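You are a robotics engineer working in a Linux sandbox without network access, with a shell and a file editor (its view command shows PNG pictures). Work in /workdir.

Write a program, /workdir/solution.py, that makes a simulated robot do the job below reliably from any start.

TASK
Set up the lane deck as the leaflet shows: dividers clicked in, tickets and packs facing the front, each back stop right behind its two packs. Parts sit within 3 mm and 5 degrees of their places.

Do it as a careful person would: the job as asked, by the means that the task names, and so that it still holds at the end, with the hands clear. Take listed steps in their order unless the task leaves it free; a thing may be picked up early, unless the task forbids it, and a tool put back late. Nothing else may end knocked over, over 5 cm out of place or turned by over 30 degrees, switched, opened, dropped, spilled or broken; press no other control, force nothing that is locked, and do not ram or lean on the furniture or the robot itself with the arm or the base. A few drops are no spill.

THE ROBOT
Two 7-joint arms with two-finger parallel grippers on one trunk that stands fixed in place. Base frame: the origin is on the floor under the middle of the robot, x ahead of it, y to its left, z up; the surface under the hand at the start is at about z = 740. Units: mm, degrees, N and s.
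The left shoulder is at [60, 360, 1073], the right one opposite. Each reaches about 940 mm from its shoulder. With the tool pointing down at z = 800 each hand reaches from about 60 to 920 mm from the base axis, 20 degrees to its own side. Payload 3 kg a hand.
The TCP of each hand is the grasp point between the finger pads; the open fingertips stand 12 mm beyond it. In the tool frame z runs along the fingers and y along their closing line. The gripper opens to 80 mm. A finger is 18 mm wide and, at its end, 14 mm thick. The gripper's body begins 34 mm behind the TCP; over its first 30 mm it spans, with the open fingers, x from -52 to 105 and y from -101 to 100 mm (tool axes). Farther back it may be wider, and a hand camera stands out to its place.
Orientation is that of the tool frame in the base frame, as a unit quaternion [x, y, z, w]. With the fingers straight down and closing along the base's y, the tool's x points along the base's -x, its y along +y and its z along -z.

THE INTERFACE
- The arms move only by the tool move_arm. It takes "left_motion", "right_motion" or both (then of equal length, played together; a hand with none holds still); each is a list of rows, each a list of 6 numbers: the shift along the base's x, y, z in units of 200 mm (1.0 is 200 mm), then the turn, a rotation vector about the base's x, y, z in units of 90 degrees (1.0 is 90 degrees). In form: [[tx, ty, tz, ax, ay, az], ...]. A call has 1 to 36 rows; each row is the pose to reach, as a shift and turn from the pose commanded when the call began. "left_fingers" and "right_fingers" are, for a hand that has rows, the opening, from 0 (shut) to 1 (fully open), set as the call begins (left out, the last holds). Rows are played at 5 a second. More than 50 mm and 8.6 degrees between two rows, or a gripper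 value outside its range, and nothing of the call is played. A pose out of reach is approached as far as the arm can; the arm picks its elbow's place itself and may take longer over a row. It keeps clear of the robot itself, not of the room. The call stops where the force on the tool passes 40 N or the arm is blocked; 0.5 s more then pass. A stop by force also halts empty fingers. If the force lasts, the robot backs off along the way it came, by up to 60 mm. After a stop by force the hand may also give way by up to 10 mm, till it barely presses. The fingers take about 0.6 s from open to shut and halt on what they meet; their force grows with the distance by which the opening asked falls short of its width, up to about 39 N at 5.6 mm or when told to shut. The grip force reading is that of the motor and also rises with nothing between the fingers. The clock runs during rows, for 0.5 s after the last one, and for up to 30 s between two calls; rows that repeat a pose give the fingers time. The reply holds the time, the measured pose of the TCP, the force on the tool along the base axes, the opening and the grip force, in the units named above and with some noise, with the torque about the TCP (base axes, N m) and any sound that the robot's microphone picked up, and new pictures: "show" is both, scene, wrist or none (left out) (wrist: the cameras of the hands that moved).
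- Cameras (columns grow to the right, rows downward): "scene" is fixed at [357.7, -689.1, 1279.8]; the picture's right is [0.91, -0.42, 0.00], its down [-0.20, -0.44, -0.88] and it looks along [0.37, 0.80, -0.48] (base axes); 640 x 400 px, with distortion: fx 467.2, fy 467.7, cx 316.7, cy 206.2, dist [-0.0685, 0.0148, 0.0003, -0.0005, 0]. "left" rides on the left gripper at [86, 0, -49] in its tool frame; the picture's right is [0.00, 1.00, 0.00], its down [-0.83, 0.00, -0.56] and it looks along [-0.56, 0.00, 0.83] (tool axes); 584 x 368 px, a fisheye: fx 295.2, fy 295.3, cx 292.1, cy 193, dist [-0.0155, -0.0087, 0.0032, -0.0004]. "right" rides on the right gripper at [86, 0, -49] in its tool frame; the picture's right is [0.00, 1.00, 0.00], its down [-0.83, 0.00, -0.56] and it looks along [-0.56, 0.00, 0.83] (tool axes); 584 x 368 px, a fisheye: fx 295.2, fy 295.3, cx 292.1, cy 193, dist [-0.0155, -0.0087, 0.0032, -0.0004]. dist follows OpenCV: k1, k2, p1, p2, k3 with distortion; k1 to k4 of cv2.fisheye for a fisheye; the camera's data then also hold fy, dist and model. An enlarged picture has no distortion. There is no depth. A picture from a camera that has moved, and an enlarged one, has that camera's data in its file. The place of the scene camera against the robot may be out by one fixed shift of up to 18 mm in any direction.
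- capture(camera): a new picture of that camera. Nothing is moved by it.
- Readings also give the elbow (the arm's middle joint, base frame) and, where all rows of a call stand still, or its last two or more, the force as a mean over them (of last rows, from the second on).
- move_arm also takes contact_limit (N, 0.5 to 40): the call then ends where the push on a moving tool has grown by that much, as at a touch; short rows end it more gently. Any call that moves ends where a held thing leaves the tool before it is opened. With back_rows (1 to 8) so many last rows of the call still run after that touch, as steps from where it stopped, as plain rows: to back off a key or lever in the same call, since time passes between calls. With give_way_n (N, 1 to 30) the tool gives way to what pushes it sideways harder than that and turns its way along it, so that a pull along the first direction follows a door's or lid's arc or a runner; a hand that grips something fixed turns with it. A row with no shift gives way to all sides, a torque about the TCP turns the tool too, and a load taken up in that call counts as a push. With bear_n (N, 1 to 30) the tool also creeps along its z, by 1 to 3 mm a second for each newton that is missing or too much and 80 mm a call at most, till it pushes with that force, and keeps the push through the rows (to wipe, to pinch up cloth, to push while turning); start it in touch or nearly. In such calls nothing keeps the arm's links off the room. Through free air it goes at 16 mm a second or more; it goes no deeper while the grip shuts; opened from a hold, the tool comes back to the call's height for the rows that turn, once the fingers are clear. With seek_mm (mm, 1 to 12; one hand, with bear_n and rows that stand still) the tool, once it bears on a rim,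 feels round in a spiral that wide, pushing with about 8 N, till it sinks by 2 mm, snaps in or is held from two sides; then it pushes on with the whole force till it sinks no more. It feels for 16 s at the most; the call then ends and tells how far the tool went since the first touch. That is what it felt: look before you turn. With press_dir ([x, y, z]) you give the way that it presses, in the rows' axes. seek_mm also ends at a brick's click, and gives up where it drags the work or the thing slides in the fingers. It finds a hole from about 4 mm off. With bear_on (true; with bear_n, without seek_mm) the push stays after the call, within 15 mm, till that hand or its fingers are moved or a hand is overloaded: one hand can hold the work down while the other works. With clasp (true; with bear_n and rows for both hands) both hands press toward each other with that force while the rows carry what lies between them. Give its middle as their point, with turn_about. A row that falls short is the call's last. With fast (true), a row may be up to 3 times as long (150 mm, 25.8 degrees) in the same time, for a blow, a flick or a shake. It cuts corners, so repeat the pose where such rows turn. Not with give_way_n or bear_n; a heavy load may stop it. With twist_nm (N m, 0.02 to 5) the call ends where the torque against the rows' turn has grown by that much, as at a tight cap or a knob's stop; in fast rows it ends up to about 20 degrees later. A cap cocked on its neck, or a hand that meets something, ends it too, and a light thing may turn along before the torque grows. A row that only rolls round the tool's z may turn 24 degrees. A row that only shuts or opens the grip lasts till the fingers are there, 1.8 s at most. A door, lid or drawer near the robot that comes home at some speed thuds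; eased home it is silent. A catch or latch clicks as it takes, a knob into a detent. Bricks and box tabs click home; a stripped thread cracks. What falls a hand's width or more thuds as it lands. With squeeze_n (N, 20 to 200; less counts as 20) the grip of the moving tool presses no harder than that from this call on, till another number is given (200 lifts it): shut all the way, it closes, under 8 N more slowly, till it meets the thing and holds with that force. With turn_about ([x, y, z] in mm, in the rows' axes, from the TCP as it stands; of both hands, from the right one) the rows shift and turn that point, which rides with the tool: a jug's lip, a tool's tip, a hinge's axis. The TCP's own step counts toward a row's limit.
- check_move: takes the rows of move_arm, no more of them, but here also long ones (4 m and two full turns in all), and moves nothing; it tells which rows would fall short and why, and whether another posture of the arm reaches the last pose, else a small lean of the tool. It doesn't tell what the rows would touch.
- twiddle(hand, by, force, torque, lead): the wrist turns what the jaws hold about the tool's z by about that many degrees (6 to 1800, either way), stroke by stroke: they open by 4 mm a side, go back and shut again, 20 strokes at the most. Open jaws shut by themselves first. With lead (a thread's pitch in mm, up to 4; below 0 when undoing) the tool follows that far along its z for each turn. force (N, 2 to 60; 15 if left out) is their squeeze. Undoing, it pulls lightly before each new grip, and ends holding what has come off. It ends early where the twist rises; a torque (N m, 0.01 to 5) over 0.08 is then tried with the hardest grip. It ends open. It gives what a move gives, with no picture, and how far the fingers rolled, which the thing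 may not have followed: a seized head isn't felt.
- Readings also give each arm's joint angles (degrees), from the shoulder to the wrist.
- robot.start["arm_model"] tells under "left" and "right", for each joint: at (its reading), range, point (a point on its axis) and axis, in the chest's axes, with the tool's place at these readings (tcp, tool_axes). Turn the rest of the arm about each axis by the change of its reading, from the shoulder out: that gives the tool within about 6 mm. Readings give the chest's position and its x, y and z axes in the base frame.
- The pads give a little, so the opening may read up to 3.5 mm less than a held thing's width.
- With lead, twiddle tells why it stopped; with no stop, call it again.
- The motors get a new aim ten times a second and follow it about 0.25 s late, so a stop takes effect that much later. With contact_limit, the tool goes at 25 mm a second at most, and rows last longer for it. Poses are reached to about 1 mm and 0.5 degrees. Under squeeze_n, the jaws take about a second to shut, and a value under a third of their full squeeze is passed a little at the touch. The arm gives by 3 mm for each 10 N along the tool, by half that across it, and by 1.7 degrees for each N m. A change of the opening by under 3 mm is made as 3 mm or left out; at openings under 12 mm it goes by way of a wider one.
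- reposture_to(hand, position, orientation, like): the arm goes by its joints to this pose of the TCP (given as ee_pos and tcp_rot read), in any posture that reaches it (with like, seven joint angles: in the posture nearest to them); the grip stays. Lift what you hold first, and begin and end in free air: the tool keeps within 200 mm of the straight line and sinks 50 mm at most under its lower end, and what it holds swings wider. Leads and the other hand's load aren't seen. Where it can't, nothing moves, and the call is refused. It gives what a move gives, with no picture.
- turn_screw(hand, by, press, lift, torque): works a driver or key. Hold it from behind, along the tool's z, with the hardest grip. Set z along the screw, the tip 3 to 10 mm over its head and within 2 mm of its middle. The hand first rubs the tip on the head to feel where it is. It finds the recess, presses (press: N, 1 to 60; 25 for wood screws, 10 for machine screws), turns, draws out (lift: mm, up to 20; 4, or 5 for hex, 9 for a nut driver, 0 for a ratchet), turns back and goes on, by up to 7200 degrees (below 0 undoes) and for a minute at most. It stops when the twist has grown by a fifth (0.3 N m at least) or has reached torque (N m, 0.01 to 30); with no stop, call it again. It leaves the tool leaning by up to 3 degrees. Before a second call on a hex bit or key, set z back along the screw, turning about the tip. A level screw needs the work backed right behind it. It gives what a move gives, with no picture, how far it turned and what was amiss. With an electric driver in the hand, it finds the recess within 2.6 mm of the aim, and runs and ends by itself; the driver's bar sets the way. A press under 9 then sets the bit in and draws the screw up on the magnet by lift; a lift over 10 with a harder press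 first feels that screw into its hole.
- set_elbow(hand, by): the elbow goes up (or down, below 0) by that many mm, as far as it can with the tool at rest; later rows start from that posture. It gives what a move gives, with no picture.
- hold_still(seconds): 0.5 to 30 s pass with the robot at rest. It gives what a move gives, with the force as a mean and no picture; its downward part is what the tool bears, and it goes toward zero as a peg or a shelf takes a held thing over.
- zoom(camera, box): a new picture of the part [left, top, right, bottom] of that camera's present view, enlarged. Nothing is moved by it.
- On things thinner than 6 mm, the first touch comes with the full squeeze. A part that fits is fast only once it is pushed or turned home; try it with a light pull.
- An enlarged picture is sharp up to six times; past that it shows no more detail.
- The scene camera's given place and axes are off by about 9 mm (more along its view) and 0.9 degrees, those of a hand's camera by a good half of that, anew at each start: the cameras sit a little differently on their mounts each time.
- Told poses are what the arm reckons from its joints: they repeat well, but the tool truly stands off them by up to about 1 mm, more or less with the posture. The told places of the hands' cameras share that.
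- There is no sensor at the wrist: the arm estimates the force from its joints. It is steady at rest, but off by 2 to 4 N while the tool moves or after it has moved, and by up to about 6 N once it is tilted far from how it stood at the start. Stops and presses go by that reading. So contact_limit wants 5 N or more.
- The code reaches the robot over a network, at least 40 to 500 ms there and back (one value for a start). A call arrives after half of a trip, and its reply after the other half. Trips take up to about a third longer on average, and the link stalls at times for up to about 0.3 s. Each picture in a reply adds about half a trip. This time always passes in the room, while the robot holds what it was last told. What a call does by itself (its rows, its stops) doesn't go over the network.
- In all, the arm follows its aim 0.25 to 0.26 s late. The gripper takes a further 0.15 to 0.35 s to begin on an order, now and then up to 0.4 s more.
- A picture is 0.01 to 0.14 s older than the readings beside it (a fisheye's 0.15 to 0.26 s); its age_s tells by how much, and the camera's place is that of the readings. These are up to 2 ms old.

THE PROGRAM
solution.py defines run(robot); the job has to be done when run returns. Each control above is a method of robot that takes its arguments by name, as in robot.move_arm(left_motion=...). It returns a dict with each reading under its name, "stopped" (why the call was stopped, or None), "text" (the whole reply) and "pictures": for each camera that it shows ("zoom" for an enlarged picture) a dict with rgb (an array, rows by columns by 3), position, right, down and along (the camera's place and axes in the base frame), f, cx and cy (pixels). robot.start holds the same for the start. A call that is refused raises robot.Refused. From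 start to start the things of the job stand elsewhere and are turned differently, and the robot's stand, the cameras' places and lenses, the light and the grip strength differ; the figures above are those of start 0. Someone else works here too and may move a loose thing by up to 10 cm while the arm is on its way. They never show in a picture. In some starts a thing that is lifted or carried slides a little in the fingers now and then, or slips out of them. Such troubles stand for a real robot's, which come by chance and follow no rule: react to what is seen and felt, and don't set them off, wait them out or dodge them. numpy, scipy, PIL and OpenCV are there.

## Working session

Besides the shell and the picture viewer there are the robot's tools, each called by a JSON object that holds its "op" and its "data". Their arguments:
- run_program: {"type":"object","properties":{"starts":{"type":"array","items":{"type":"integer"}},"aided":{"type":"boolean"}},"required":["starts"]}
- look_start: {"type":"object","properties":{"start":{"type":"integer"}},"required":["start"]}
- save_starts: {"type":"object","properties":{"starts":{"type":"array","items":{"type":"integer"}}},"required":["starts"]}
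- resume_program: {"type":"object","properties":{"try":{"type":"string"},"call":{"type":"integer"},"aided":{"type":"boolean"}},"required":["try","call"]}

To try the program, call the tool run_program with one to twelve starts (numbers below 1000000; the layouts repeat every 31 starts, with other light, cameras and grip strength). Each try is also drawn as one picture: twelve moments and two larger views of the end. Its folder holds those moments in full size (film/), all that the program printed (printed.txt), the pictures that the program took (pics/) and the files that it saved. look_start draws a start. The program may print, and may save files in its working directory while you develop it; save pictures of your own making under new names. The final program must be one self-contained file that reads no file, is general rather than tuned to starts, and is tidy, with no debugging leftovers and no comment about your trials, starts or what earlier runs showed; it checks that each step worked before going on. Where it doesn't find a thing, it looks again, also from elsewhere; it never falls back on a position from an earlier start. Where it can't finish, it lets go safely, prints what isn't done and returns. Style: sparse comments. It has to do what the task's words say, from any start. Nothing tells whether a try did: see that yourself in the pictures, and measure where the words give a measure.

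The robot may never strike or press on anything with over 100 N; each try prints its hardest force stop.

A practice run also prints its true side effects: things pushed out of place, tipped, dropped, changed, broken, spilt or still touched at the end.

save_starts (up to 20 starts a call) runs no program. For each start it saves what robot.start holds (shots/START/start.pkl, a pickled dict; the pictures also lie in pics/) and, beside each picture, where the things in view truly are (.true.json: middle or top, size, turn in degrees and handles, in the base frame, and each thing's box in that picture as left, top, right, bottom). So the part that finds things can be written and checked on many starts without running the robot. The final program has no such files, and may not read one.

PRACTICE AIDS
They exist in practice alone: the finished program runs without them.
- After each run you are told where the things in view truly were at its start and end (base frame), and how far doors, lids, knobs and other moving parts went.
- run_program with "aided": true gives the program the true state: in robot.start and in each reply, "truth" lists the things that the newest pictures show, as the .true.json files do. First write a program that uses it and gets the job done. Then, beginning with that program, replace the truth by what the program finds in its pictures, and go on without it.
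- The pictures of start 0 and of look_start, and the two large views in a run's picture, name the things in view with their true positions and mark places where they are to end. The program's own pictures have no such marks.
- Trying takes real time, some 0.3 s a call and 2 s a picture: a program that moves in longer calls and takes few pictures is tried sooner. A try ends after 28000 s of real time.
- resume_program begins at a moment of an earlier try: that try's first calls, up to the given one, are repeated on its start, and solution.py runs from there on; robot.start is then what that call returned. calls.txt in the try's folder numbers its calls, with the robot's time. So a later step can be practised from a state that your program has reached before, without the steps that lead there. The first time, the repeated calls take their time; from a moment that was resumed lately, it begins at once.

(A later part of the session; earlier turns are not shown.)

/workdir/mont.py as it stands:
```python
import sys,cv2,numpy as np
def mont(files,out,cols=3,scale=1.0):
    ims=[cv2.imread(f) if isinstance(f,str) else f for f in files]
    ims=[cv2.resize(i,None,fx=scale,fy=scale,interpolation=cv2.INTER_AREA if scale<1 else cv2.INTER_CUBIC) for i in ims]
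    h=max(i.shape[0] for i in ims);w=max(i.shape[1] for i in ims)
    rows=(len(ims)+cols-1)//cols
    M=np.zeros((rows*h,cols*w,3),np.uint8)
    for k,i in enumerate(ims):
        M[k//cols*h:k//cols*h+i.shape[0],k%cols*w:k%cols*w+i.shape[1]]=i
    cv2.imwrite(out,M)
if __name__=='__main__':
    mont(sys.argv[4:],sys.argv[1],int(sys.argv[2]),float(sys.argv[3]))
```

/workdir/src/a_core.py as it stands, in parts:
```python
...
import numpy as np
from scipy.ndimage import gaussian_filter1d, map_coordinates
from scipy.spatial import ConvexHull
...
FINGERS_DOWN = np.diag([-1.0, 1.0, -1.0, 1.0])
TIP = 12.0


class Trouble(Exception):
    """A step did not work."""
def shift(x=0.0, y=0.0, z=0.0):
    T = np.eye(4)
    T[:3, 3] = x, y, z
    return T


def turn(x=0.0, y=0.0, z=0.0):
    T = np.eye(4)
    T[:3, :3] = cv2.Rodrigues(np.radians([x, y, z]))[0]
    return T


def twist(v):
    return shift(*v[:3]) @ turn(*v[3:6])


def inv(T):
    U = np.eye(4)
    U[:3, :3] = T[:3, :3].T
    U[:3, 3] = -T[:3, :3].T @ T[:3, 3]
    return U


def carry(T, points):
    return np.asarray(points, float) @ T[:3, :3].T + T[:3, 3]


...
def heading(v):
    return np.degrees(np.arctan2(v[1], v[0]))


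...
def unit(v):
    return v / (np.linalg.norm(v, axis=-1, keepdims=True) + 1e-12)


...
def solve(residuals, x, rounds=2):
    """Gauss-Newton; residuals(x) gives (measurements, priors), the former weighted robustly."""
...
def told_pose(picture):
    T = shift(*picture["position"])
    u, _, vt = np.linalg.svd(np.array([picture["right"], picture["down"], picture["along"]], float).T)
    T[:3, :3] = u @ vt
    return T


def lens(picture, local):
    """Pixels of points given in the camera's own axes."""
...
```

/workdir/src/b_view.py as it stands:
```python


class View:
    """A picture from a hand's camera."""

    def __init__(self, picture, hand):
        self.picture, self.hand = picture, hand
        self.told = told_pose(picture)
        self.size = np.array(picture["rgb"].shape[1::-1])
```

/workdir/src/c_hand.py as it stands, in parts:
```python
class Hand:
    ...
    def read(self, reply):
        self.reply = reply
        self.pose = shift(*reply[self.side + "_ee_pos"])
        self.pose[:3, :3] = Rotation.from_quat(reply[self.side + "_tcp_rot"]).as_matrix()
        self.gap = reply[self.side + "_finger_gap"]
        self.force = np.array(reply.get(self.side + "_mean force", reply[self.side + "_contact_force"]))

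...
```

```bash
cd /workdir; rm src/b_view.py; cat > src/b1_shapes.py <<'E'


# ---------------------------------------------------------------- shapes

def box(x, y, z):
    return np.array([[a, b, c] for a in x for b in y for c in z], float)


def plate(half, thick, low, high, radii):
    """An upright plate along x whose two top corners are rounded."""
    profile = [(-half, low), (half, low)]
    for side, r in zip((-1, 1), radii):
        profile += [(side * (half - r + r * np.cos(a)), high - r + r * np.sin(a))
                    for a in np.linspace(0, np.pi / 2, 5)]
    return np.array([[x, y, z] for x, z in profile for y in (-thick / 2, thick / 2)])


def mirrored(points):
    return np.unique([[a * x, b * y, z] for x, y, z in points for a in (-1, 1) for b in (-1, 1)], axis=0)


class Shape:
    """A union of convex pieces, with its edges cut into short lengths."""

    def __init__(self, *pieces, step=4.0):
        self.pieces, self.planes = pieces, []
        edges = []
        for number, points in enumerate(pieces):
            hull = ConvexHull(points)
            self.planes.append(np.unique(hull.equations.round(5), axis=0))
            for i, neighbours in enumerate(hull.neighbors):
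                for k, j in enumerate(neighbours):
                    one, other = hull.equations[i, :3], hull.equations[j, :3]
                    if j > i and one @ other < 0.9999:
                        cuts = points[np.delete(hull.simplices[i], k)]
                        n = max(1, int(round(np.linalg.norm(cuts[1] - cuts[0]) / step)))
                        run = (cuts[1] - cuts[0]) / n
                        edges += [[*(cuts[0] + (m + 0.5) * run), *run, *one, *other, number] for m in range(n)]
        edges = np.array(edges)
        self.point, self.run, self.one, self.other = (edges[:, k:k + 3] for k in (0, 3, 6, 9))
        self.piece = edges[:, 12].astype(int)
        self.corners = np.vstack(pieces)
        self.middle = (self.corners.min(0) + self.corners.max(0)) / 2

    def depth(self, points):
        """Distance of points from the shape (a lower bound); below zero inside."""
        return np.min([(points @ p[:, :3].T + p[:, 3]).max(1) for p in self.planes], axis=0)

    def crossed(self, eye, points, reach=1.0, grown=0.0, skip=None):
        """Whether the sight lines from the eye to reach times as far as the points meet the shape."""
        hit = np.zeros(len(points), bool)
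        for number, planes in enumerate(self.planes):
            height = planes[:, :3] @ eye + planes[:, 3] - grown
            if height.max() <= 0:
                continue
            rate = (points - eye) @ planes[:, :3].T
            t = -height / np.where(np.abs(rate) < 1e-9, 1e-9, rate)
            enter = np.where(rate < 0, t, 0.0).max(1)
            leave = np.where(rate >= 0, t, reach).min(1)
            hit |= (enter < np.minimum(leave, reach)) & (True if skip is None else skip != number)
        return hit


class Kind:
    """A sort of part. Its frame: x along it, z up from its foot; a printed face looks along -y."""

    def __init__(self, name, shape, grip, thick, rough=0.15, label=None):
        self.name, self.shape, self.grip, self.thick = name, shape, grip, thick
        self.rough, self.label = rough, label
        self.half, _, self.height = shape.corners.max(0)


DIVIDER = Kind("divider", Shape(box((-59, 59), (-7, 7), (0, 9)), plate(58, 3, 9, 52, (20, 10))), 40.0, 3.0)
FENCE = Kind("price fence", Shape(box((-36, 36), (-2, 2), (0, 40))), 31.0, 4.0,
             label=((-22, 22), -2.0, (19, 34)))
STOP = Kind("back stop", Shape(plate(23, 4, 11, 84, (14, 14)), box((-15, 15), (-2, 2), (0, 11))), 81.0, 4.0)
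PACK = Kind("pack", Shape(mirrored([(19, 6, 0), (16, 11.5, 9), (16, 12, 45), (19, 6, 55.5),
                                    (25, 8, 10), (25, 8, 44), (30, 1.5, 6), (30, 1.5, 50)]),
                          box((-35, 35), (-0.8, 0.8), (2.5, 54))), 47.0, 26.0,
            rough=0.8, label=((-18, 18), -12.0, (25, 42)))
RACK = Kind("rack", Shape(box((-94.5, 94.5), (-56, 56), (0, 16)), step=6.0), 0.0, 0.0)

# The deck's frame: x to the back, y to the left, z up from the floor of its lanes.
DECK_HEIGHT = 28.0
DECK = Shape(box((-61, 66), (-136, 136), (-DECK_HEIGHT, -0.5)), box((-75, -61), (-136, 136), (-DECK_HEIGHT, 3.5)),
             step=8.0)
GROOVES = (-120.0, -40.0, 40.0, 120.0)
LANES = {"green": 80.0, "orange": 0.0, "violet": -80.0}
FENCE_X, PACK_X, STOP_X = -68.0, (-46.0, -18.0), 0.0


def hole_rims():
    """Rims of the deck's holes: point, run, direction away from the hole, and the hole's middle."""
    holes = [(0.0, y, -0.4, 59.8, 7.5) for y in GROOVES]
    for y in LANES.values():
        holes += [(STOP_X, y, -0.4, 2.25, 15.55), (STOP_X + 28, y, -0.4, 2.25, 15.55), (FENCE_X, y, 3.6, 2.75, 36.7)]
    rims = []
    for x, y, z, *halves in holes:
        for axis in (0, 1):
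            out, run = np.eye(3)[axis], np.eye(3)[1 - axis]
            span = max(halves[1 - axis] - 1.5, 1.0)
            n = int(np.ceil(span / 5.0))
            for side in ((1,) if halves[axis] > 50 else (-1, 1)):
                for k in range(n):
                    point = [x, y, z] + side * halves[axis] * out + ((2 * k + 1) / n - 1) * span * run
                    rims.append([*point, *(2 * span / n * run), *(side * out), x, y])
    return np.array(rims)


RIMS = hole_rims()


def gripper(gap):
    """The hand in its tool frame."""
    pieces = [box((-20, 20), (-101, 101), (-105, -34)), box((-50, 50), (-50, 50), (-230, -95)),
              box((82, 118), (-17, 17), (-76, -33))]
    for side in (-1, 1):
        inner = side * gap / 2
        pad = box((-9, 9), (inner, inner + side * 14.5), (-7, TIP))
        shank = np.vstack([box((-9, 9), (inner + side * 8, inner + side * 15), (-7,)),
                           box((-11, 11), (inner + side * 16, inner + side * 27), (-24, -34))])
        pieces += [pad, shank]
    return Shape(*pieces, step=8.0)
E
cat > src/b2_view.py <<'E'


# ---------------------------------------------------------------- seeing

# Hue from, hue to, least and most saturation.
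TINTS = {"blue": (208, 247, 0.33, 1.0), "violet": (249, 300, 0.25, 1.0), "green": (80, 160, 0.24, 1.0),
         "orange": (8, 31, 0.36, 1.0), "deep orange": (8, 28.5, 0.55, 1.0), "wood": (27.5, 44, 0.25, 0.66)}


class Thing:
    def __init__(self, kind, colour, pose):
        self.kind, self.colour, self.pose = kind, colour, pose

    @property
    def tint(self):
        return "deep orange" if self.kind is FENCE and self.colour == "orange" else self.colour

    @property
    def solid(self):
        return self.kind.shape, self.pose

    @property
    def middle(self):
        return carry(self.pose, self.kind.shape.middle)

    @property
    def upright(self):
        return self.pose[2, 2] > 0.9

    def corners(self, margin=0.0):
        points = carry(self.pose, self.kind.shape.corners)
        return (points[:, None] + box(*[(-margin, margin)] * 3)).reshape(-1, 3)

    def moved(self, pose):
        return Thing(self.kind, self.colour, pose)

    def reversed(self):
        return self.moved(self.pose @ turn(z=180))

    def __str__(self):
        return f"{self.colour} {self.kind.name}"


class View:
    """A picture from a hand's camera; hands lists the grippers' solids at that moment."""

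    def __init__(self, picture, hand, hands=()):
        self.picture, self.hand, self.hands = picture, hand, list(hands)
        self.told = told_pose(picture)
        self.nudge = np.zeros(6)
        self.size = np.array(picture["rgb"].shape[1::-1])
        rgb = cv2.GaussianBlur(picture["rgb"].astype(np.float32), (0, 0), 0.7)
        few = rgb[::4, ::4].reshape(-1, 3)
        plain = few[(np.ptp(few, axis=1) < 0.2 * few.max(1)) & (few.max(1) > 50) & (few.max(1) < 235)]
        grey = np.median(plain, axis=0) if len(plain) > 300 else np.ones(3)
        self.rgb = rgb * (grey.mean() / grey).astype(np.float32)
        self.masks = {}

    @property
    def pose(self):
        return self.told @ twist(self.hand.skew + self.nudge)

    def project(self, points):
        return lens(self.picture, carry(inv(self.pose), points))

    def shows(self, points, border=3.0):
        uv = self.project(points)
        inside = ((uv > border) & (uv < self.size - 1 - border)).all(-1)
        ahead = unit(carry(inv(self.pose), points))[..., 2]
        return inside & (ahead > (0.56 if self.picture.get("model") == "fisheye" else 0.2))

    def sample(self, image, points):
        uv = self.project(points).astype(np.float32)
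        flat = uv.reshape(len(uv), -1, 2)
        values = cv2.remap(image, flat[..., 0], flat[..., 1], cv2.INTER_LINEAR, borderMode=cv2.BORDER_REPLICATE)
        return values.reshape(uv.shape[:-1] + image.shape[2:])

    def scale(self, points):
        """Pixels for each mm at these points."""
        local = carry(inv(self.pose), points)
        far = np.linalg.norm(local, axis=-1) if self.picture.get("model") == "fisheye" else local[..., 2]
        return self.picture["f"] / np.maximum(far, 10.0)

    def hidden(self, points, solids, grown=1.0):
        hit = np.zeros(len(points), bool)
        for shape, pose in [*solids, *self.hands]:
            back = inv(pose)
            hit |= shape.crossed(carry(back, self.pose[:3, 3]), carry(back, points), 0.995, grown)
        return hit

    def mask(self, tint):
        if tint not in self.masks:
            h, s, v = cv2.split(cv2.cvtColor(self.rgb / 255, cv2.COLOR_RGB2HSV))
            if tint == "white":
                floor = cv2.medianBlur(cv2.resize(np.uint8(np.clip(v, 0, 1) * 255), None, fx=0.25, fy=0.25), 45)
                found = (s < 0.2) & (v * 255 > 1.13 * cv2.resize(floor, tuple(self.size)))
            else:
                low, high, pale, deep = TINTS[tint]
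                found = (h > low) & (h < high) & (s > pale) & (s <= deep) & (s * v > 0.045)
            self.masks[tint] = found.astype(np.float32)
        return self.masks[tint]

    def paint(self, thing):
        image = np.zeros(self.size[::-1], np.uint8)
        shape = thing.kind.shape
        for number, piece in enumerate(shape.pieces):
            uv = self.project(carry(thing.pose, np.vstack([piece, shape.point[shape.piece == number]])))
            cv2.fillConvexPoly(image, cv2.convexHull(np.int32(np.clip(uv, -2e3, 2e3) * 8)), 1, shift=3)
        return image > 0

    def edges(self, points, runs, outs, reach, tint):
        """Seeks the picture's edges beside model edges.

        Gives for each the normal of the plane through the camera and the edge found (camera axes),
        whether one was found, and whether the tint covers both sides, which hides it.
        """
        across = unit(np.cross(runs, points - self.pose[:3, 3]))
        across *= np.where((across * outs).sum(1) < 0, -1.0, 1.0)[:, None]
        scale = self.scale(points)
        pitch = np.maximum(reach / 16.0, 0.35 / scale)
        steps = np.arange(-24, 25)[None, :] * pitch[:, None]
        grid = (points[:, None, None] + steps[:, :, None, None] * across[:, None, None]
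                + np.linspace(-0.4, 0.4, 5)[None, None, :, None] * runs[:, None, None])
        blur = max(1.0, 0.8 / np.median(pitch * scale))
        slope = gaussian_filter1d(self.sample(self.rgb, grid).mean(2), blur, axis=1, order=1)
        strength = slope.mean(2) if tint == "hole" else np.sqrt((slope ** 2).mean(2))
        score, merged = strength * blur, np.zeros(len(points), bool)
        if tint in TINTS or tint == "white":
            share = self.sample(self.mask(tint), grid).mean(2)
            fall = -gaussian_filter1d(share, 2 * blur, axis=1, order=1) * 5 * blur
            score = score * np.clip(fall, 0, 1) * (fall > 0.3)
            merged = share[:, 16:40].mean(1) > 0.9
        limit = np.maximum(reach, 2.5 / scale)[:, None]
        score = np.where(np.abs(steps) <= limit, score * (1 - 0.4 * (steps / limit) ** 2), 0.0)
        rows = np.arange(len(points))
        best = score[:, 3:-3].argmax(1) + 3
        found = score[rows, best] > 1.5
        best += strength[rows[:, None], best[:, None] + np.arange(-2, 3)].argmax(1) - 2
        a, b, c = (strength[rows, best + k] for k in (-1, 0, 1))
        found &= (b >= a) & (b >= c)
        offset = steps[rows, best] + pitch * np.clip(0.5 * (a - c) / (a - 2 * b + c - 1e-9), -1, 1)
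        back = inv(self.pose)
        normal = unit(np.cross(runs @ back[:3, :3].T, carry(back, points + offset[:, None] * across)))
        return normal, found, merged


def outline(view, thing, solids, creases=False):
    """The model edges of a thing that should show in a view."""
    shape, pose = thing.solid
    eye = carry(inv(pose), view.pose[:3, 3])
    sight = unit(eye - shape.point)
    one, other = (sight * shape.one).sum(1), (sight * shape.other).sum(1)
    keep = (one > 0) != (other > 0)
    if creases:
        keep |= (one > 0.15) & (other > 0.15) & ((shape.one * shape.other).sum(1) < 0.5)
    keep &= np.linalg.norm(np.cross(unit(shape.run), sight), axis=1) > 0.25
    if thing.kind is PACK:
        x, y, z = shape.point.T
        keep &= ~((np.abs(x) < 27) & (np.abs(y) > 5) & (z > np.where(y < 0, 19, 3)) & (z < np.where(y < 0, 44, 24)))
    index = np.nonzero(keep)[0]
    index = index[~shape.crossed(eye, shape.point[index], 2.0, 0.05, shape.piece[index])]
    points = carry(pose, shape.point[index])
    return index[view.shows(points) & ~view.hidden(points, solids)]


def measure(thing, views, solids, reach, tint):
    """For each view: model points, planes that they should lie in, spread, and edges in view."""
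    shape, turned = thing.kind.shape, thing.pose[:3, :3].T
    marks = []
    for view in views:
        index = outline(view, thing, solids, creases=tint is None)
        if len(index):
            points = carry(thing.pose, shape.point[index])
            outs = (shape.one[index] + shape.other[index]) @ turned
            normal, found, merged = view.edges(points, shape.run[index] @ turned, outs, reach, tint)
            spread = np.hypot(thing.kind.rough, 0.4 / view.scale(points))
            marks.append((inv(view.pose), shape.point[index][found], normal[found], spread[found],
                          (found | ~merged).sum()))
    return marks


def misfit(marks, pose):
    return np.concatenate([np.zeros(0)] + [(carry(back @ pose, points) * normal).sum(1) / spread
                                           for back, points, normal, spread, _ in marks])


def fit(thing, views, freedom, reaches, solids=(), tint="own", pivot=None):
    """Fits a thing's outline to the views; gives it, and the share of its outline that matches.

    freedom: spread of shifts and turns along the axes of pivot (by default, the base's at its middle).
    """
    tint = thing.tint if tint == "own" else tint
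    pivot = shift(*thing.middle) if pivot is None else pivot
    local, freedom = inv(pivot) @ thing.pose, np.array(freedom, float)
    x, marks = np.zeros(6), []
    for reach in reaches:
        marks = measure(thing, views, solids, reach, tint)
        if sum(len(mark[1]) for mark in marks) < 6:
            return thing, 0.0
        loose = max(1.0, reach / (8 * np.median(np.concatenate([mark[3] for mark in marks]))))
        x = solve(lambda v: (misfit(marks, pivot @ twist(v) @ local) / loose, 2 * v / freedom), x, 1)
        thing = thing.moved(pivot @ twist(x) @ local)
    matched = np.exp(-0.5 * (misfit(marks, thing.pose) / 3.0) ** 2).sum()
    return thing, matched / max(sum(mark[4] for mark in marks), 15)


def ground(view, z, xs, ys, image):
    """The picture laid out on a level plane, and which cells of it the view shows."""
    cells = np.stack([*np.meshgrid(xs, ys, indexing="ij"), np.full((len(xs), len(ys)), z)], -1)
    return view.sample(image, cells), view.shows(cells)


def spot_deck(view, z):
    """Rough pose of the deck from its pattern of dark holes, and the match from 0 to 1."""
    cell = 2.0
    xs, ys = np.arange(330, 950, cell), np.arange(-380, 520, cell)
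    plan, shown = ground(view, z, xs, ys, np.log(view.rgb.mean(2) + 8))
    plan = np.where(shown, np.minimum(plan - cv2.GaussianBlur(plan, (0, 0), 8), 0.15), 0).astype(np.float32)
    plan = cv2.GaussianBlur(plan, (0, 0), 1.0)
    pattern = np.zeros((71, 137), np.float32)
    for middle in np.unique(RIMS[:, 9:], axis=0):
        rim = (RIMS[(RIMS[:, 9:] == middle).all(1), :2] + [74, 136]) / cell
        cv2.fillConvexPoly(pattern, cv2.convexHull(np.int32(rim[:, ::-1] * 8)), -1.0, shift=3)
    pattern = cv2.GaussianBlur(pattern - cv2.GaussianBlur(pattern, (0, 0), 8), (0, 0), 1.0)
    centre = np.array([len(xs), len(ys)]) / 2
    best = (-1.0, np.eye(4))
    for yaw in np.arange(-60, 61, 2.0):
        R = turn(z=yaw)[:2, :2]
        warp = np.c_[R, centre - R @ centre][::-1][:, [1, 0, 2]]
        turned = cv2.warpAffine(plan, warp, plan.shape[::-1], flags=cv2.INTER_LINEAR | cv2.WARP_INVERSE_MAP)
        power = cv2.matchTemplate(turned ** 2, np.ones_like(pattern), cv2.TM_CCORR)
        match = cv2.matchTemplate(turned, pattern, cv2.TM_CCORR) / np.sqrt((power + 10) * (pattern ** 2).sum())
        at = np.unravel_index(match.argmax(), match.shape)
        if match[at] > best[0]:
            x, y = (R @ (np.add(at, [37, 68]) - centre) + centre) * cell + [xs[0], ys[0]]
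            best = (match[at], shift(x, y, z) @ turn(z=yaw))
    return best[1], best[0]


def rim_marks(view, deck, reach, solids=(), rims=RIMS):
    points = carry(deck, rims[:, :3])
    rims = rims[view.shows(points) & ~view.hidden(points, solids, 2.0)]
    if not len(rims):
        return np.zeros((0, 3)), np.zeros((0, 3)), np.zeros(0)
    points = carry(deck, rims[:, :3])
    normal, found, _ = view.edges(points, rims[:, 3:6] @ deck[:3, :3].T, rims[:, 6:9] @ deck[:3, :3].T, reach, "hole")
    return rims[found, :3], normal[found], np.hypot(0.15, 0.3 / view.scale(points[found]))


def rim_misfit(camera, deck, marks):
    return (carry(inv(camera) @ deck, marks[0]) * marks[1]).sum(1) / marks[2]


SKEW = np.array([4.0, 4.0, 4.0, 0.5, 0.5, 0.5])
WOBBLE = np.array([0.3, 0.3, 0.3, 0.05, 0.05, 0.05])


def lock_on(view, deck, spread, reaches, solids=(), rims=RIMS):
    """Corrects one view's pose so that it shows the deck where it is; gives the share of rims that match."""
    marks = None
    for reach in reaches:
        marks = rim_marks(view, deck, reach, solids, rims)
        if len(marks[0]) < 5:
            return 0.0
        loose = max(1.0, reach / 1.2)
        view.nudge = solve(lambda v: (rim_misfit(view.told @ twist(view.hand.skew + v), deck, marks) / loose,
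                                      2 * v / spread), view.nudge, 1)
    return float((np.abs(rim_misfit(view.pose, deck, marks)) < 3).mean())


def calibrate(views, deck, rough):
    """Finds the deck's pose together with the mounting errors of the cameras that took the views."""
    hands = list({id(view.hand): view.hand for view in views}.values())
    marks, middle = [], deck
    for view in views:
        if rough and lock_on(view, deck, 3 * SKEW, (9, 6, 3, 1.5)) < 0.5:
            continue
        marks.append((view, rim_marks(view, deck, 1.2)))
    first = 4 + 6 * len(hands)

    def unpack(x):
        return middle @ shift(*x[:3]) @ turn(z=x[3]), x[4:first].reshape(-1, 6), x[first:].reshape(-1, 6)

    def residuals(x):
        pose, skews, nudges = unpack(x)
        errors = [rim_misfit(view.told @ twist(skews[hands.index(view.hand)] + nudge), pose, mark)
                  for (view, mark), nudge in zip(marks, nudges)]
        return np.concatenate(errors), 2 * np.r_[(skews / SKEW).ravel(), (nudges / WOBBLE).ravel(),
                                                 (pose[2, 3] - TABLE_Z - DECK_HEIGHT) / 1.5]

    if len(marks) < 3:
        raise Trouble("the deck's holes do not show in the pictures")
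    x = np.r_[np.zeros(4), np.ravel([hand.skew for hand in hands]),
              np.ravel([view.nudge for view, _ in marks])]
    deck, skews, nudges = unpack(solve(residuals, x, 3))
    for hand, skew in zip(hands, skews):
        hand.skew = skew
    for (view, _), nudge in zip(marks, nudges):
        view.nudge = nudge
    return deck, [view for view, _ in marks]
E
python3 - <<'E'
s=open('src/a_core.py').read()
s=s.replace("TIP = 12.0\n","TIP = 12.0\nTABLE_Z = 740.0\n").replace("gaussian_filter1d, map_coordinates","gaussian_filter1d")
open('src/a_core.py','w').write(s)
E
cat > off.py <<'E'
import pickle,glob,json,time,sys,os
exec(''.join(open(f).read() for f in sorted(glob.glob('/workdir/src/*.py'))))
from mont import mont
np.set_printoptions(suppress=True,linewidth=170,precision=2)
class FH:
    def __init__(s,skew=None): s.skew=np.zeros(6) if skew is None else skew
def draw(view,things,k=1.0,pts=None):
    im=cv2.resize(view.picture['rgb'][:,:,::-1].copy(),None,fx=k,fy=k,interpolation=cv2.INTER_CUBIC)
    for t in things:
        i=outline(view,t,[o.solid for o in things if o is not t])
        for u,v in view.project(carry(t.pose,t.kind.shape.point[i])): cv2.circle(im,(int((u+.5)*k*8-4),int((v+.5)*k*8-4)),8,(0,255,255) if t.kind is not PACK else (255,255,0),-1,cv2.LINE_AA,3)
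    if pts is not None:
        for u,v in view.project(pts): cv2.circle(im,(int((u+.5)*k*8-4),int((v+.5)*k*8-4)),8,(0,0,255),-1,cv2.LINE_AA,3)
    return cv2.rotate(im,cv2.ROTATE_180)
E
cat > t1.py <<'E'
from off import *
for s in range(31):
    d=pickle.load(open(f'shots/{s}/start.pkl','rb'));o=[]
    for c in ('left','right'):
        T,m=spot_deck(View(d['pictures'][c],FH()),768);o+=[T[0,3],T[1,3],heading(T[:,0]),m]
    print(s,np.array(o))
R=[r for r in pickle.load(open('rec0.pkl','rb')) if r['tag']=='deck']
H={'left':FH(),'right':FH()}
V=[View(r['zoom'],H[r['side']]) for i,r in enumerate(R) if r['zoom']['f']<700]
t=time.time()
deck,V=calibrate(V,shift(619,64,768)@turn(z=1),True);print(len(V),deck[:3,3],heading(deck[:,0]),H['left'].skew,H['right'].skew,time.time()-t)
deck,V=calibrate(V,deck,False);print(deck[:3,3],heading(deck[:,0]),H['left'].skew,H['right'].skew,np.std([v.nudge for v in V],0))
E
python3 t1.py
```

```text
0 [626.    52.     0.     0.85 616.    56.     0.     0.82]
1 [624.    16.     0.     0.85 624.    16.     0.     0.84]
2 [624.    -2.     0.     0.81 628.     6.     0.     0.82]
3 [ 626.    -80.      0.      0.79  620.   -100.      0.      0.6 ]
4 [620.    10.     0.     0.84 616.    10.     0.     0.82]
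5 [608.   -82.     0.     0.8  626.   -98.     0.     0.85]
6 [620.    10.     0.     0.82 608.    16.     0.     0.83]
7 [622.   104.     0.     0.8  626.   104.     0.     0.81]
8 [620.    20.     0.     0.73 620.     4.     0.     0.68]
9 [622.     8.     0.     0.83 626.    10.     0.     0.85]
10 [658.   -36.     0.     0.66 676.   -46.     0.     0.84]
11 [620.   -44.     0.     0.84 620.   -44.     0.     0.83]
12 [622.     2.     0.     0.84 620.     6.     0.     0.75]
13 [622.    12.     0.     0.79 616.    10.     0.     0.85]
14 [622.    16.     0.     0.8  620.    10.     0.     0.74]
15 [620.     8.     0.     0.8  620.    10.     0.     0.86]
16 [620.   108.     0.     0.84 622.   104.     0.     0.83]
17 [676.   -36.     0.     0.76 674.   -38.     0.     0.86]
18 [618.    12.     0.     0.83 622.     6.     0.     0.8 ]
19 [622.    -4.     0.     0.62 620.     6.     0.     0.84]
20 [624.    60.     0.     0.81 624.    58.     0.     0.82]
21 [618.   -40.     0.     0.8  622.   -42.     0.     0.85]
22 [628.   -46.     0.     0.79 624.   -42.     0.     0.82]
23 [624.   -96.     0.     0.85 620.   -86.     0.     0.84]
24 [626.     8.     0.     0.85 626.     8.     0.     0.85]
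25 [668.    14.     0.     0.76 668.    12.     0.     0.82]
26 [618.    66.     0.     0.67 622.    58.     0.     0.81]
27 [620.    10.     0.     0.82 630.    -2.     0.     0.8 ]
28 [628.    10.     0.     0.8  622.    14.     0.     0.86]
29 [620.    10.     0.     0.81 624.     6.     0.     0.85]
30 [674.     2.     0.     0.8  670.     8.     0.     0.81]
18 [623.43  59.   768.04] 0.08229505350345388 [ 1.65 -2.48  3.6   0.15  0.04  0.17] [-0.21  2.65 -1.34 -0.25 -0.12  0.49] 0.7107274532318115
[623.43  58.99 768.05] 0.08182603109465762 [ 1.64 -2.46  3.59  0.15  0.04  0.17] [-0.21  2.65 -1.35 -0.25 -0.12  0.49] [0.18 0.21 0.21 0.03 0.03 0.02]
```

```bash
cd /workdir && ls -la . src runs v && cat src/a_core.py src/b1_shapes.py
```

```text
.:
total 171576
drwxr-xr-x  8 agent agent     4096 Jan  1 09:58 .
drwxr-xr-x 22 root  root      4096 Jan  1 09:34 ..
-rw-r--r--  1 agent agent     2553 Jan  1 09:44 base.py
-rw-r--r--  1 agent agent     1231 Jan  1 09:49 deckfit.pkl
-rw-r--r--  1 agent agent      457 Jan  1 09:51 dev_rec.py
-rw-r--r--  1 agent agent     1564 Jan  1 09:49 dv.py
-rw-r--r--  1 agent agent     1421 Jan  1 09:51 exp.py
-rw-r--r--  1 agent agent     3352 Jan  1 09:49 fitdeck.py
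-rw-r--r--  1 agent agent     1856 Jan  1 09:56 hull.py
-rw-r--r--  1 agent agent 45831143 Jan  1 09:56 hulls.pkl
-rw-r--r--  1 agent agent      618 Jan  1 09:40 mont.py
-rw-r--r--  1 agent agent      887 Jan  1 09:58 off.py
drwxr-xr-x  2 agent agent     4096 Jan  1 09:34 pics
-rw-r--r--  1 agent agent 93969237 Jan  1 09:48 rec0.pkl
-rw-r--r--  1 agent agent 35796237 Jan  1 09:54 rec1.pkl
drwxr-xr-x  8 agent agent     4096 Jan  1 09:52 runs
drwxr-xr-x 33 agent agent     4096 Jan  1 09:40 shots
-rw-r--r--  1 agent agent     9310 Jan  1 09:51 solution.py
drwxr-xr-x  2 agent agent     4096 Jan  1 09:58 src
drwxr-xr-x  3 agent agent     4096 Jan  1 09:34 start0
-rw-r--r--  1 agent agent      743 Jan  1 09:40 stats.py
-rw-r--r--  1 agent agent      708 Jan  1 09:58 t1.py
drwxr-xr-x  2 agent agent     4096 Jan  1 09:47 v

runs:
total 32
drwxr-xr-x 8 agent agent 4096 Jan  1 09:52 .
drwxr-xr-x 8 agent agent 4096 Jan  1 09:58 ..
drwxr-xr-x 3 agent agent 4096 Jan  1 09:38 002_start1
drwxr-xr-x 4 agent agent 4096 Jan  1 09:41 004_start0
drwxr-xr-x 4 agent agent 4096 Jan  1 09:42 005_start0
drwxr-xr-x 4 agent agent 4096 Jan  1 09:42 006_start0
drwxr-xr-x 4 agent agent 4096 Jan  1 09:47 007_start0
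drwxr-xr-x 4 agent agent 4096 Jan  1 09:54 008_start0

src:
total 44
drwxr-xr-x 2 agent agent  4096 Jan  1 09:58 .
drwxr-xr-x 8 agent agent  4096 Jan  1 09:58 ..
-rw-r--r-- 1 agent agent  3020 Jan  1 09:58 a_core.py
-rw-r--r-- 1 agent agent  5875 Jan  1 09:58 b1_shapes.py
-rw-r--r-- 1 agent agent 14182 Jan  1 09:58 b2_view.py
-rw-r--r-- 1 agent agent  4170 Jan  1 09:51 c_hand.py

v:
total 4156
drwxr-xr-x 2 agent agent    4096 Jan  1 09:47 .
drwxr-xr-x 8 agent agent    4096 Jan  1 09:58 ..
-rw-r--r-- 1 agent agent 1081765 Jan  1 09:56 a.png
-rw-r--r-- 1 agent agent 3162059 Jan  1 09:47 b.png
"""Sets up the lane deck: dividers, price fences, two rows of packs, back stops."""
import cv2
import numpy as np
from scipy.ndimage import gaussian_filter1d
from scipy.spatial import ConvexHull
from scipy.spatial.transform import Rotation

# Poses are 4x4 matrices in the base frame; mm, degrees, N.
UP = np.array([0.0, 0.0, 1.0])
FINGERS_DOWN = np.diag([-1.0, 1.0, -1.0, 1.0])
TIP = 12.0
TABLE_Z = 740.0


class Trouble(Exception):
    """A step did not work."""


def shift(x=0.0, y=0.0, z=0.0):
    T = np.eye(4)
    T[:3, 3] = x, y, z
    return T


def turn(x=0.0, y=0.0, z=0.0):
    T = np.eye(4)
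    T[:3, :3] = cv2.Rodrigues(np.radians([x, y, z]))[0]
    return T


def twist(v):
    return shift(*v[:3]) @ turn(*v[3:6])


def inv(T):
    U = np.eye(4)
    U[:3, :3] = T[:3, :3].T
    U[:3, 3] = -T[:3, :3].T @ T[:3, 3]
    return U


def carry(T, points):
    return np.asarray(points, float) @ T[:3, :3].T + T[:3, 3]


def rotvec(T):
    return Rotation.from_matrix(T[:3, :3]).as_rotvec(degrees=True)


def apart(A, B):
    return np.linalg.norm(A[:3, 3] - B[:3, 3]), np.linalg.norm(rotvec(inv(A) @ B))


def heading(v):
    return np.degrees(np.arctan2(v[1], v[0]))


def wrap(angle, middle=0.0):
    return (angle - middle + 180.0) % 360.0 - 180.0 + middle


def unit(v):
    return v / (np.linalg.norm(v, axis=-1, keepdims=True) + 1e-12)


def tool(point, yaw, pitch=0.0):
    """Fingers down; at yaw 0 the camera looks along +x, and pitch tips its view down."""
    return shift(*point) @ turn(z=yaw) @ turn(y=pitch) @ FINGERS_DOWN


def at_height(T, z):
    return shift(z=z - T[2, 3]) @ T


def solve(residuals, x, rounds=2):
    """Gauss-Newton; residuals(x) gives (measurements, priors), the former weighted robustly."""
    for _ in range(rounds):
        n = len(residuals(x)[0])
        r = np.concatenate(residuals(x))
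        J = np.array([np.concatenate(residuals(x + 1e-3 * e)) - r for e in np.eye(len(x))]).T / 1e-3
        step, w = np.zeros(len(x)), np.ones(len(r))
        for softness in (8.0, 4.0, 2.0, 2.0):
            w[:n] = 1.0 / (1.0 + ((r + J @ step)[:n] / softness) ** 2)
            step = np.linalg.solve(J.T @ (J * w[:, None]) + 1e-9 * np.eye(len(x)), -J.T @ (w * r))
        x = x + step
    return x


def told_pose(picture):
    T = shift(*picture["position"])
    u, _, vt = np.linalg.svd(np.array([picture["right"], picture["down"], picture["along"]], float).T)
    T[:3, :3] = u @ vt
    return T


def lens(picture, local):
    """Pixels of points given in the camera's own axes."""
    x, y, z = local[..., 0], local[..., 1], local[..., 2]
    if picture.get("model") == "fisheye":
        r = np.hypot(x, y) + 1e-9
        t = np.minimum(np.arctan2(r, z), 1.5)
        k = picture["dist"]
        s = t * (1 + t * t * (k[0] + t * t * (k[1] + t * t * (k[2] + t * t * k[3])))) / r
    else:
        s = 1.0 / np.maximum(z, 1.0)
    return np.stack([picture["cx"] + picture["f"] * x * s,
                     picture["cy"] + picture.get("fy", picture["f"]) * y * s], -1)


# ---------------------------------------------------------------- shapes

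def box(x, y, z):
    return np.array([[a, b, c] for a in x for b in y for c in z], float)


def plate(half, thick, low, high, radii):
    """An upright plate along x whose two top corners are rounded."""
    profile = [(-half, low), (half, low)]
    for side, r in zip((-1, 1), radii):
        profile += [(side * (half - r + r * np.cos(a)), high - r + r * np.sin(a))
                    for a in np.linspace(0, np.pi / 2, 5)]
    return np.array([[x, y, z] for x, z in profile for y in (-thick / 2, thick / 2)])


def mirrored(points):
    return np.unique([[a * x, b * y, z] for x, y, z in points for a in (-1, 1) for b in (-1, 1)], axis=0)


class Shape:
    """A union of convex pieces, with its edges cut into short lengths."""

    def __init__(self, *pieces, step=4.0):
        self.pieces, self.planes = pieces, []
        edges = []
        for number, points in enumerate(pieces):
            hull = ConvexHull(points)
            self.planes.append(np.unique(hull.equations.round(5), axis=0))
            for i, neighbours in enumerate(hull.neighbors):
                for k, j in enumerate(neighbours):
                    one, other = hull.equations[i, :3], hull.equations[j, :3]
                    if j > i and one @ other < 0.9999:
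                        cuts = points[np.delete(hull.simplices[i], k)]
                        n = max(1, int(round(np.linalg.norm(cuts[1] - cuts[0]) / step)))
                        run = (cuts[1] - cuts[0]) / n
                        edges += [[*(cuts[0] + (m + 0.5) * run), *run, *one, *other, number] for m in range(n)]
        edges = np.array(edges)
        self.point, self.run, self.one, self.other = (edges[:, k:k + 3] for k in (0, 3, 6, 9))
        self.piece = edges[:, 12].astype(int)
        self.corners = np.vstack(pieces)
        self.middle = (self.corners.min(0) + self.corners.max(0)) / 2

    def depth(self, points):
        """Distance of points from the shape (a lower bound); below zero inside."""
        return np.min([(points @ p[:, :3].T + p[:, 3]).max(1) for p in self.planes], axis=0)

    def crossed(self, eye, points, reach=1.0, grown=0.0, skip=None):
        """Whether the sight lines from the eye to reach times as far as the points meet the shape."""
        hit = np.zeros(len(points), bool)
        for number, planes in enumerate(self.planes):
            height = planes[:, :3] @ eye + planes[:, 3] - grown
            if height.max() <= 0:
                continue
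            rate = (points - eye) @ planes[:, :3].T
            t = -height / np.where(np.abs(rate) < 1e-9, 1e-9, rate)
            enter = np.where(rate < 0, t, 0.0).max(1)
            leave = np.where(rate >= 0, t, reach).min(1)
            hit |= (enter < np.minimum(leave, reach)) & (True if skip is None else skip != number)
        return hit


class Kind:
    """A sort of part. Its frame: x along it, z up from its foot; a printed face looks along -y."""

    def __init__(self, name, shape, grip, thick, rough=0.15, label=None):
        self.name, self.shape, self.grip, self.thick = name, shape, grip, thick
        self.rough, self.label = rough, label
        self.half, _, self.height = shape.corners.max(0)


DIVIDER = Kind("divider", Shape(box((-59, 59), (-7, 7), (0, 9)), plate(58, 3, 9, 52, (20, 10))), 40.0, 3.0)
FENCE = Kind("price fence", Shape(box((-36, 36), (-2, 2), (0, 40))), 31.0, 4.0,
             label=((-22, 22), -2.0, (19, 34)))
STOP = Kind("back stop", Shape(plate(23, 4, 11, 84, (14, 14)), box((-15, 15), (-2, 2), (0, 11))), 81.0, 4.0)
PACK = Kind("pack", Shape(mirrored([(19, 6, 0), (16, 11.5, 9), (16, 12, 45), (19, 6, 55.5),
                                    (25, 8, 10), (25, 8, 44), (30, 1.5, 6), (30, 1.5, 50)]),
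                          box((-35, 35), (-0.8, 0.8), (2.5, 54))), 47.0, 26.0,
            rough=0.8, label=((-18, 18), -12.0, (25, 42)))
RACK = Kind("rack", Shape(box((-94.5, 94.5), (-56, 56), (0, 16)), step=6.0), 0.0, 0.0)

# The deck's frame: x to the back, y to the left, z up from the floor of its lanes.
DECK_HEIGHT = 28.0
DECK = Shape(box((-61, 66), (-136, 136), (-DECK_HEIGHT, -0.5)), box((-75, -61), (-136, 136), (-DECK_HEIGHT, 3.5)),
             step=8.0)
GROOVES = (-120.0, -40.0, 40.0, 120.0)
LANES = {"green": 80.0, "orange": 0.0, "violet": -80.0}
FENCE_X, PACK_X, STOP_X = -68.0, (-46.0, -18.0), 0.0


def hole_rims():
    """Rims of the deck's holes: point, run, direction away from the hole, and the hole's middle."""
    holes = [(0.0, y, -0.4, 59.8, 7.5) for y in GROOVES]
    for y in LANES.values():
        holes += [(STOP_X, y, -0.4, 2.25, 15.55), (STOP_X + 28, y, -0.4, 2.25, 15.55), (FENCE_X, y, 3.6, 2.75, 36.7)]
    rims = []
    for x, y, z, *halves in holes:
        for axis in (0, 1):
            out, run = np.eye(3)[axis], np.eye(3)[1 - axis]
            span = max(halves[1 - axis] - 1.5, 1.0)
            n = int(np.ceil(span / 5.0))
            for side in ((1,) if halves[axis] > 50 else (-1, 1)):
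                for k in range(n):
                    point = [x, y, z] + side * halves[axis] * out + ((2 * k + 1) / n - 1) * span * run
                    rims.append([*point, *(2 * span / n * run), *(side * out), x, y])
    return np.array(rims)


RIMS = hole_rims()


def gripper(gap):
    """The hand in its tool frame."""
    pieces = [box((-20, 20), (-101, 101), (-105, -34)), box((-50, 50), (-50, 50), (-230, -95)),
              box((82, 118), (-17, 17), (-76, -33))]
    for side in (-1, 1):
        inner = side * gap / 2
        pad = box((-9, 9), (inner, inner + side * 14.5), (-7, TIP))
        shank = np.vstack([box((-9, 9), (inner + side * 8, inner + side * 15), (-7,)),
                           box((-11, 11), (inner + side * 16, inner + side * 27), (-24, -34))])
        pieces += [pad, shank]
    return Shape(*pieces, step=8.0)
```

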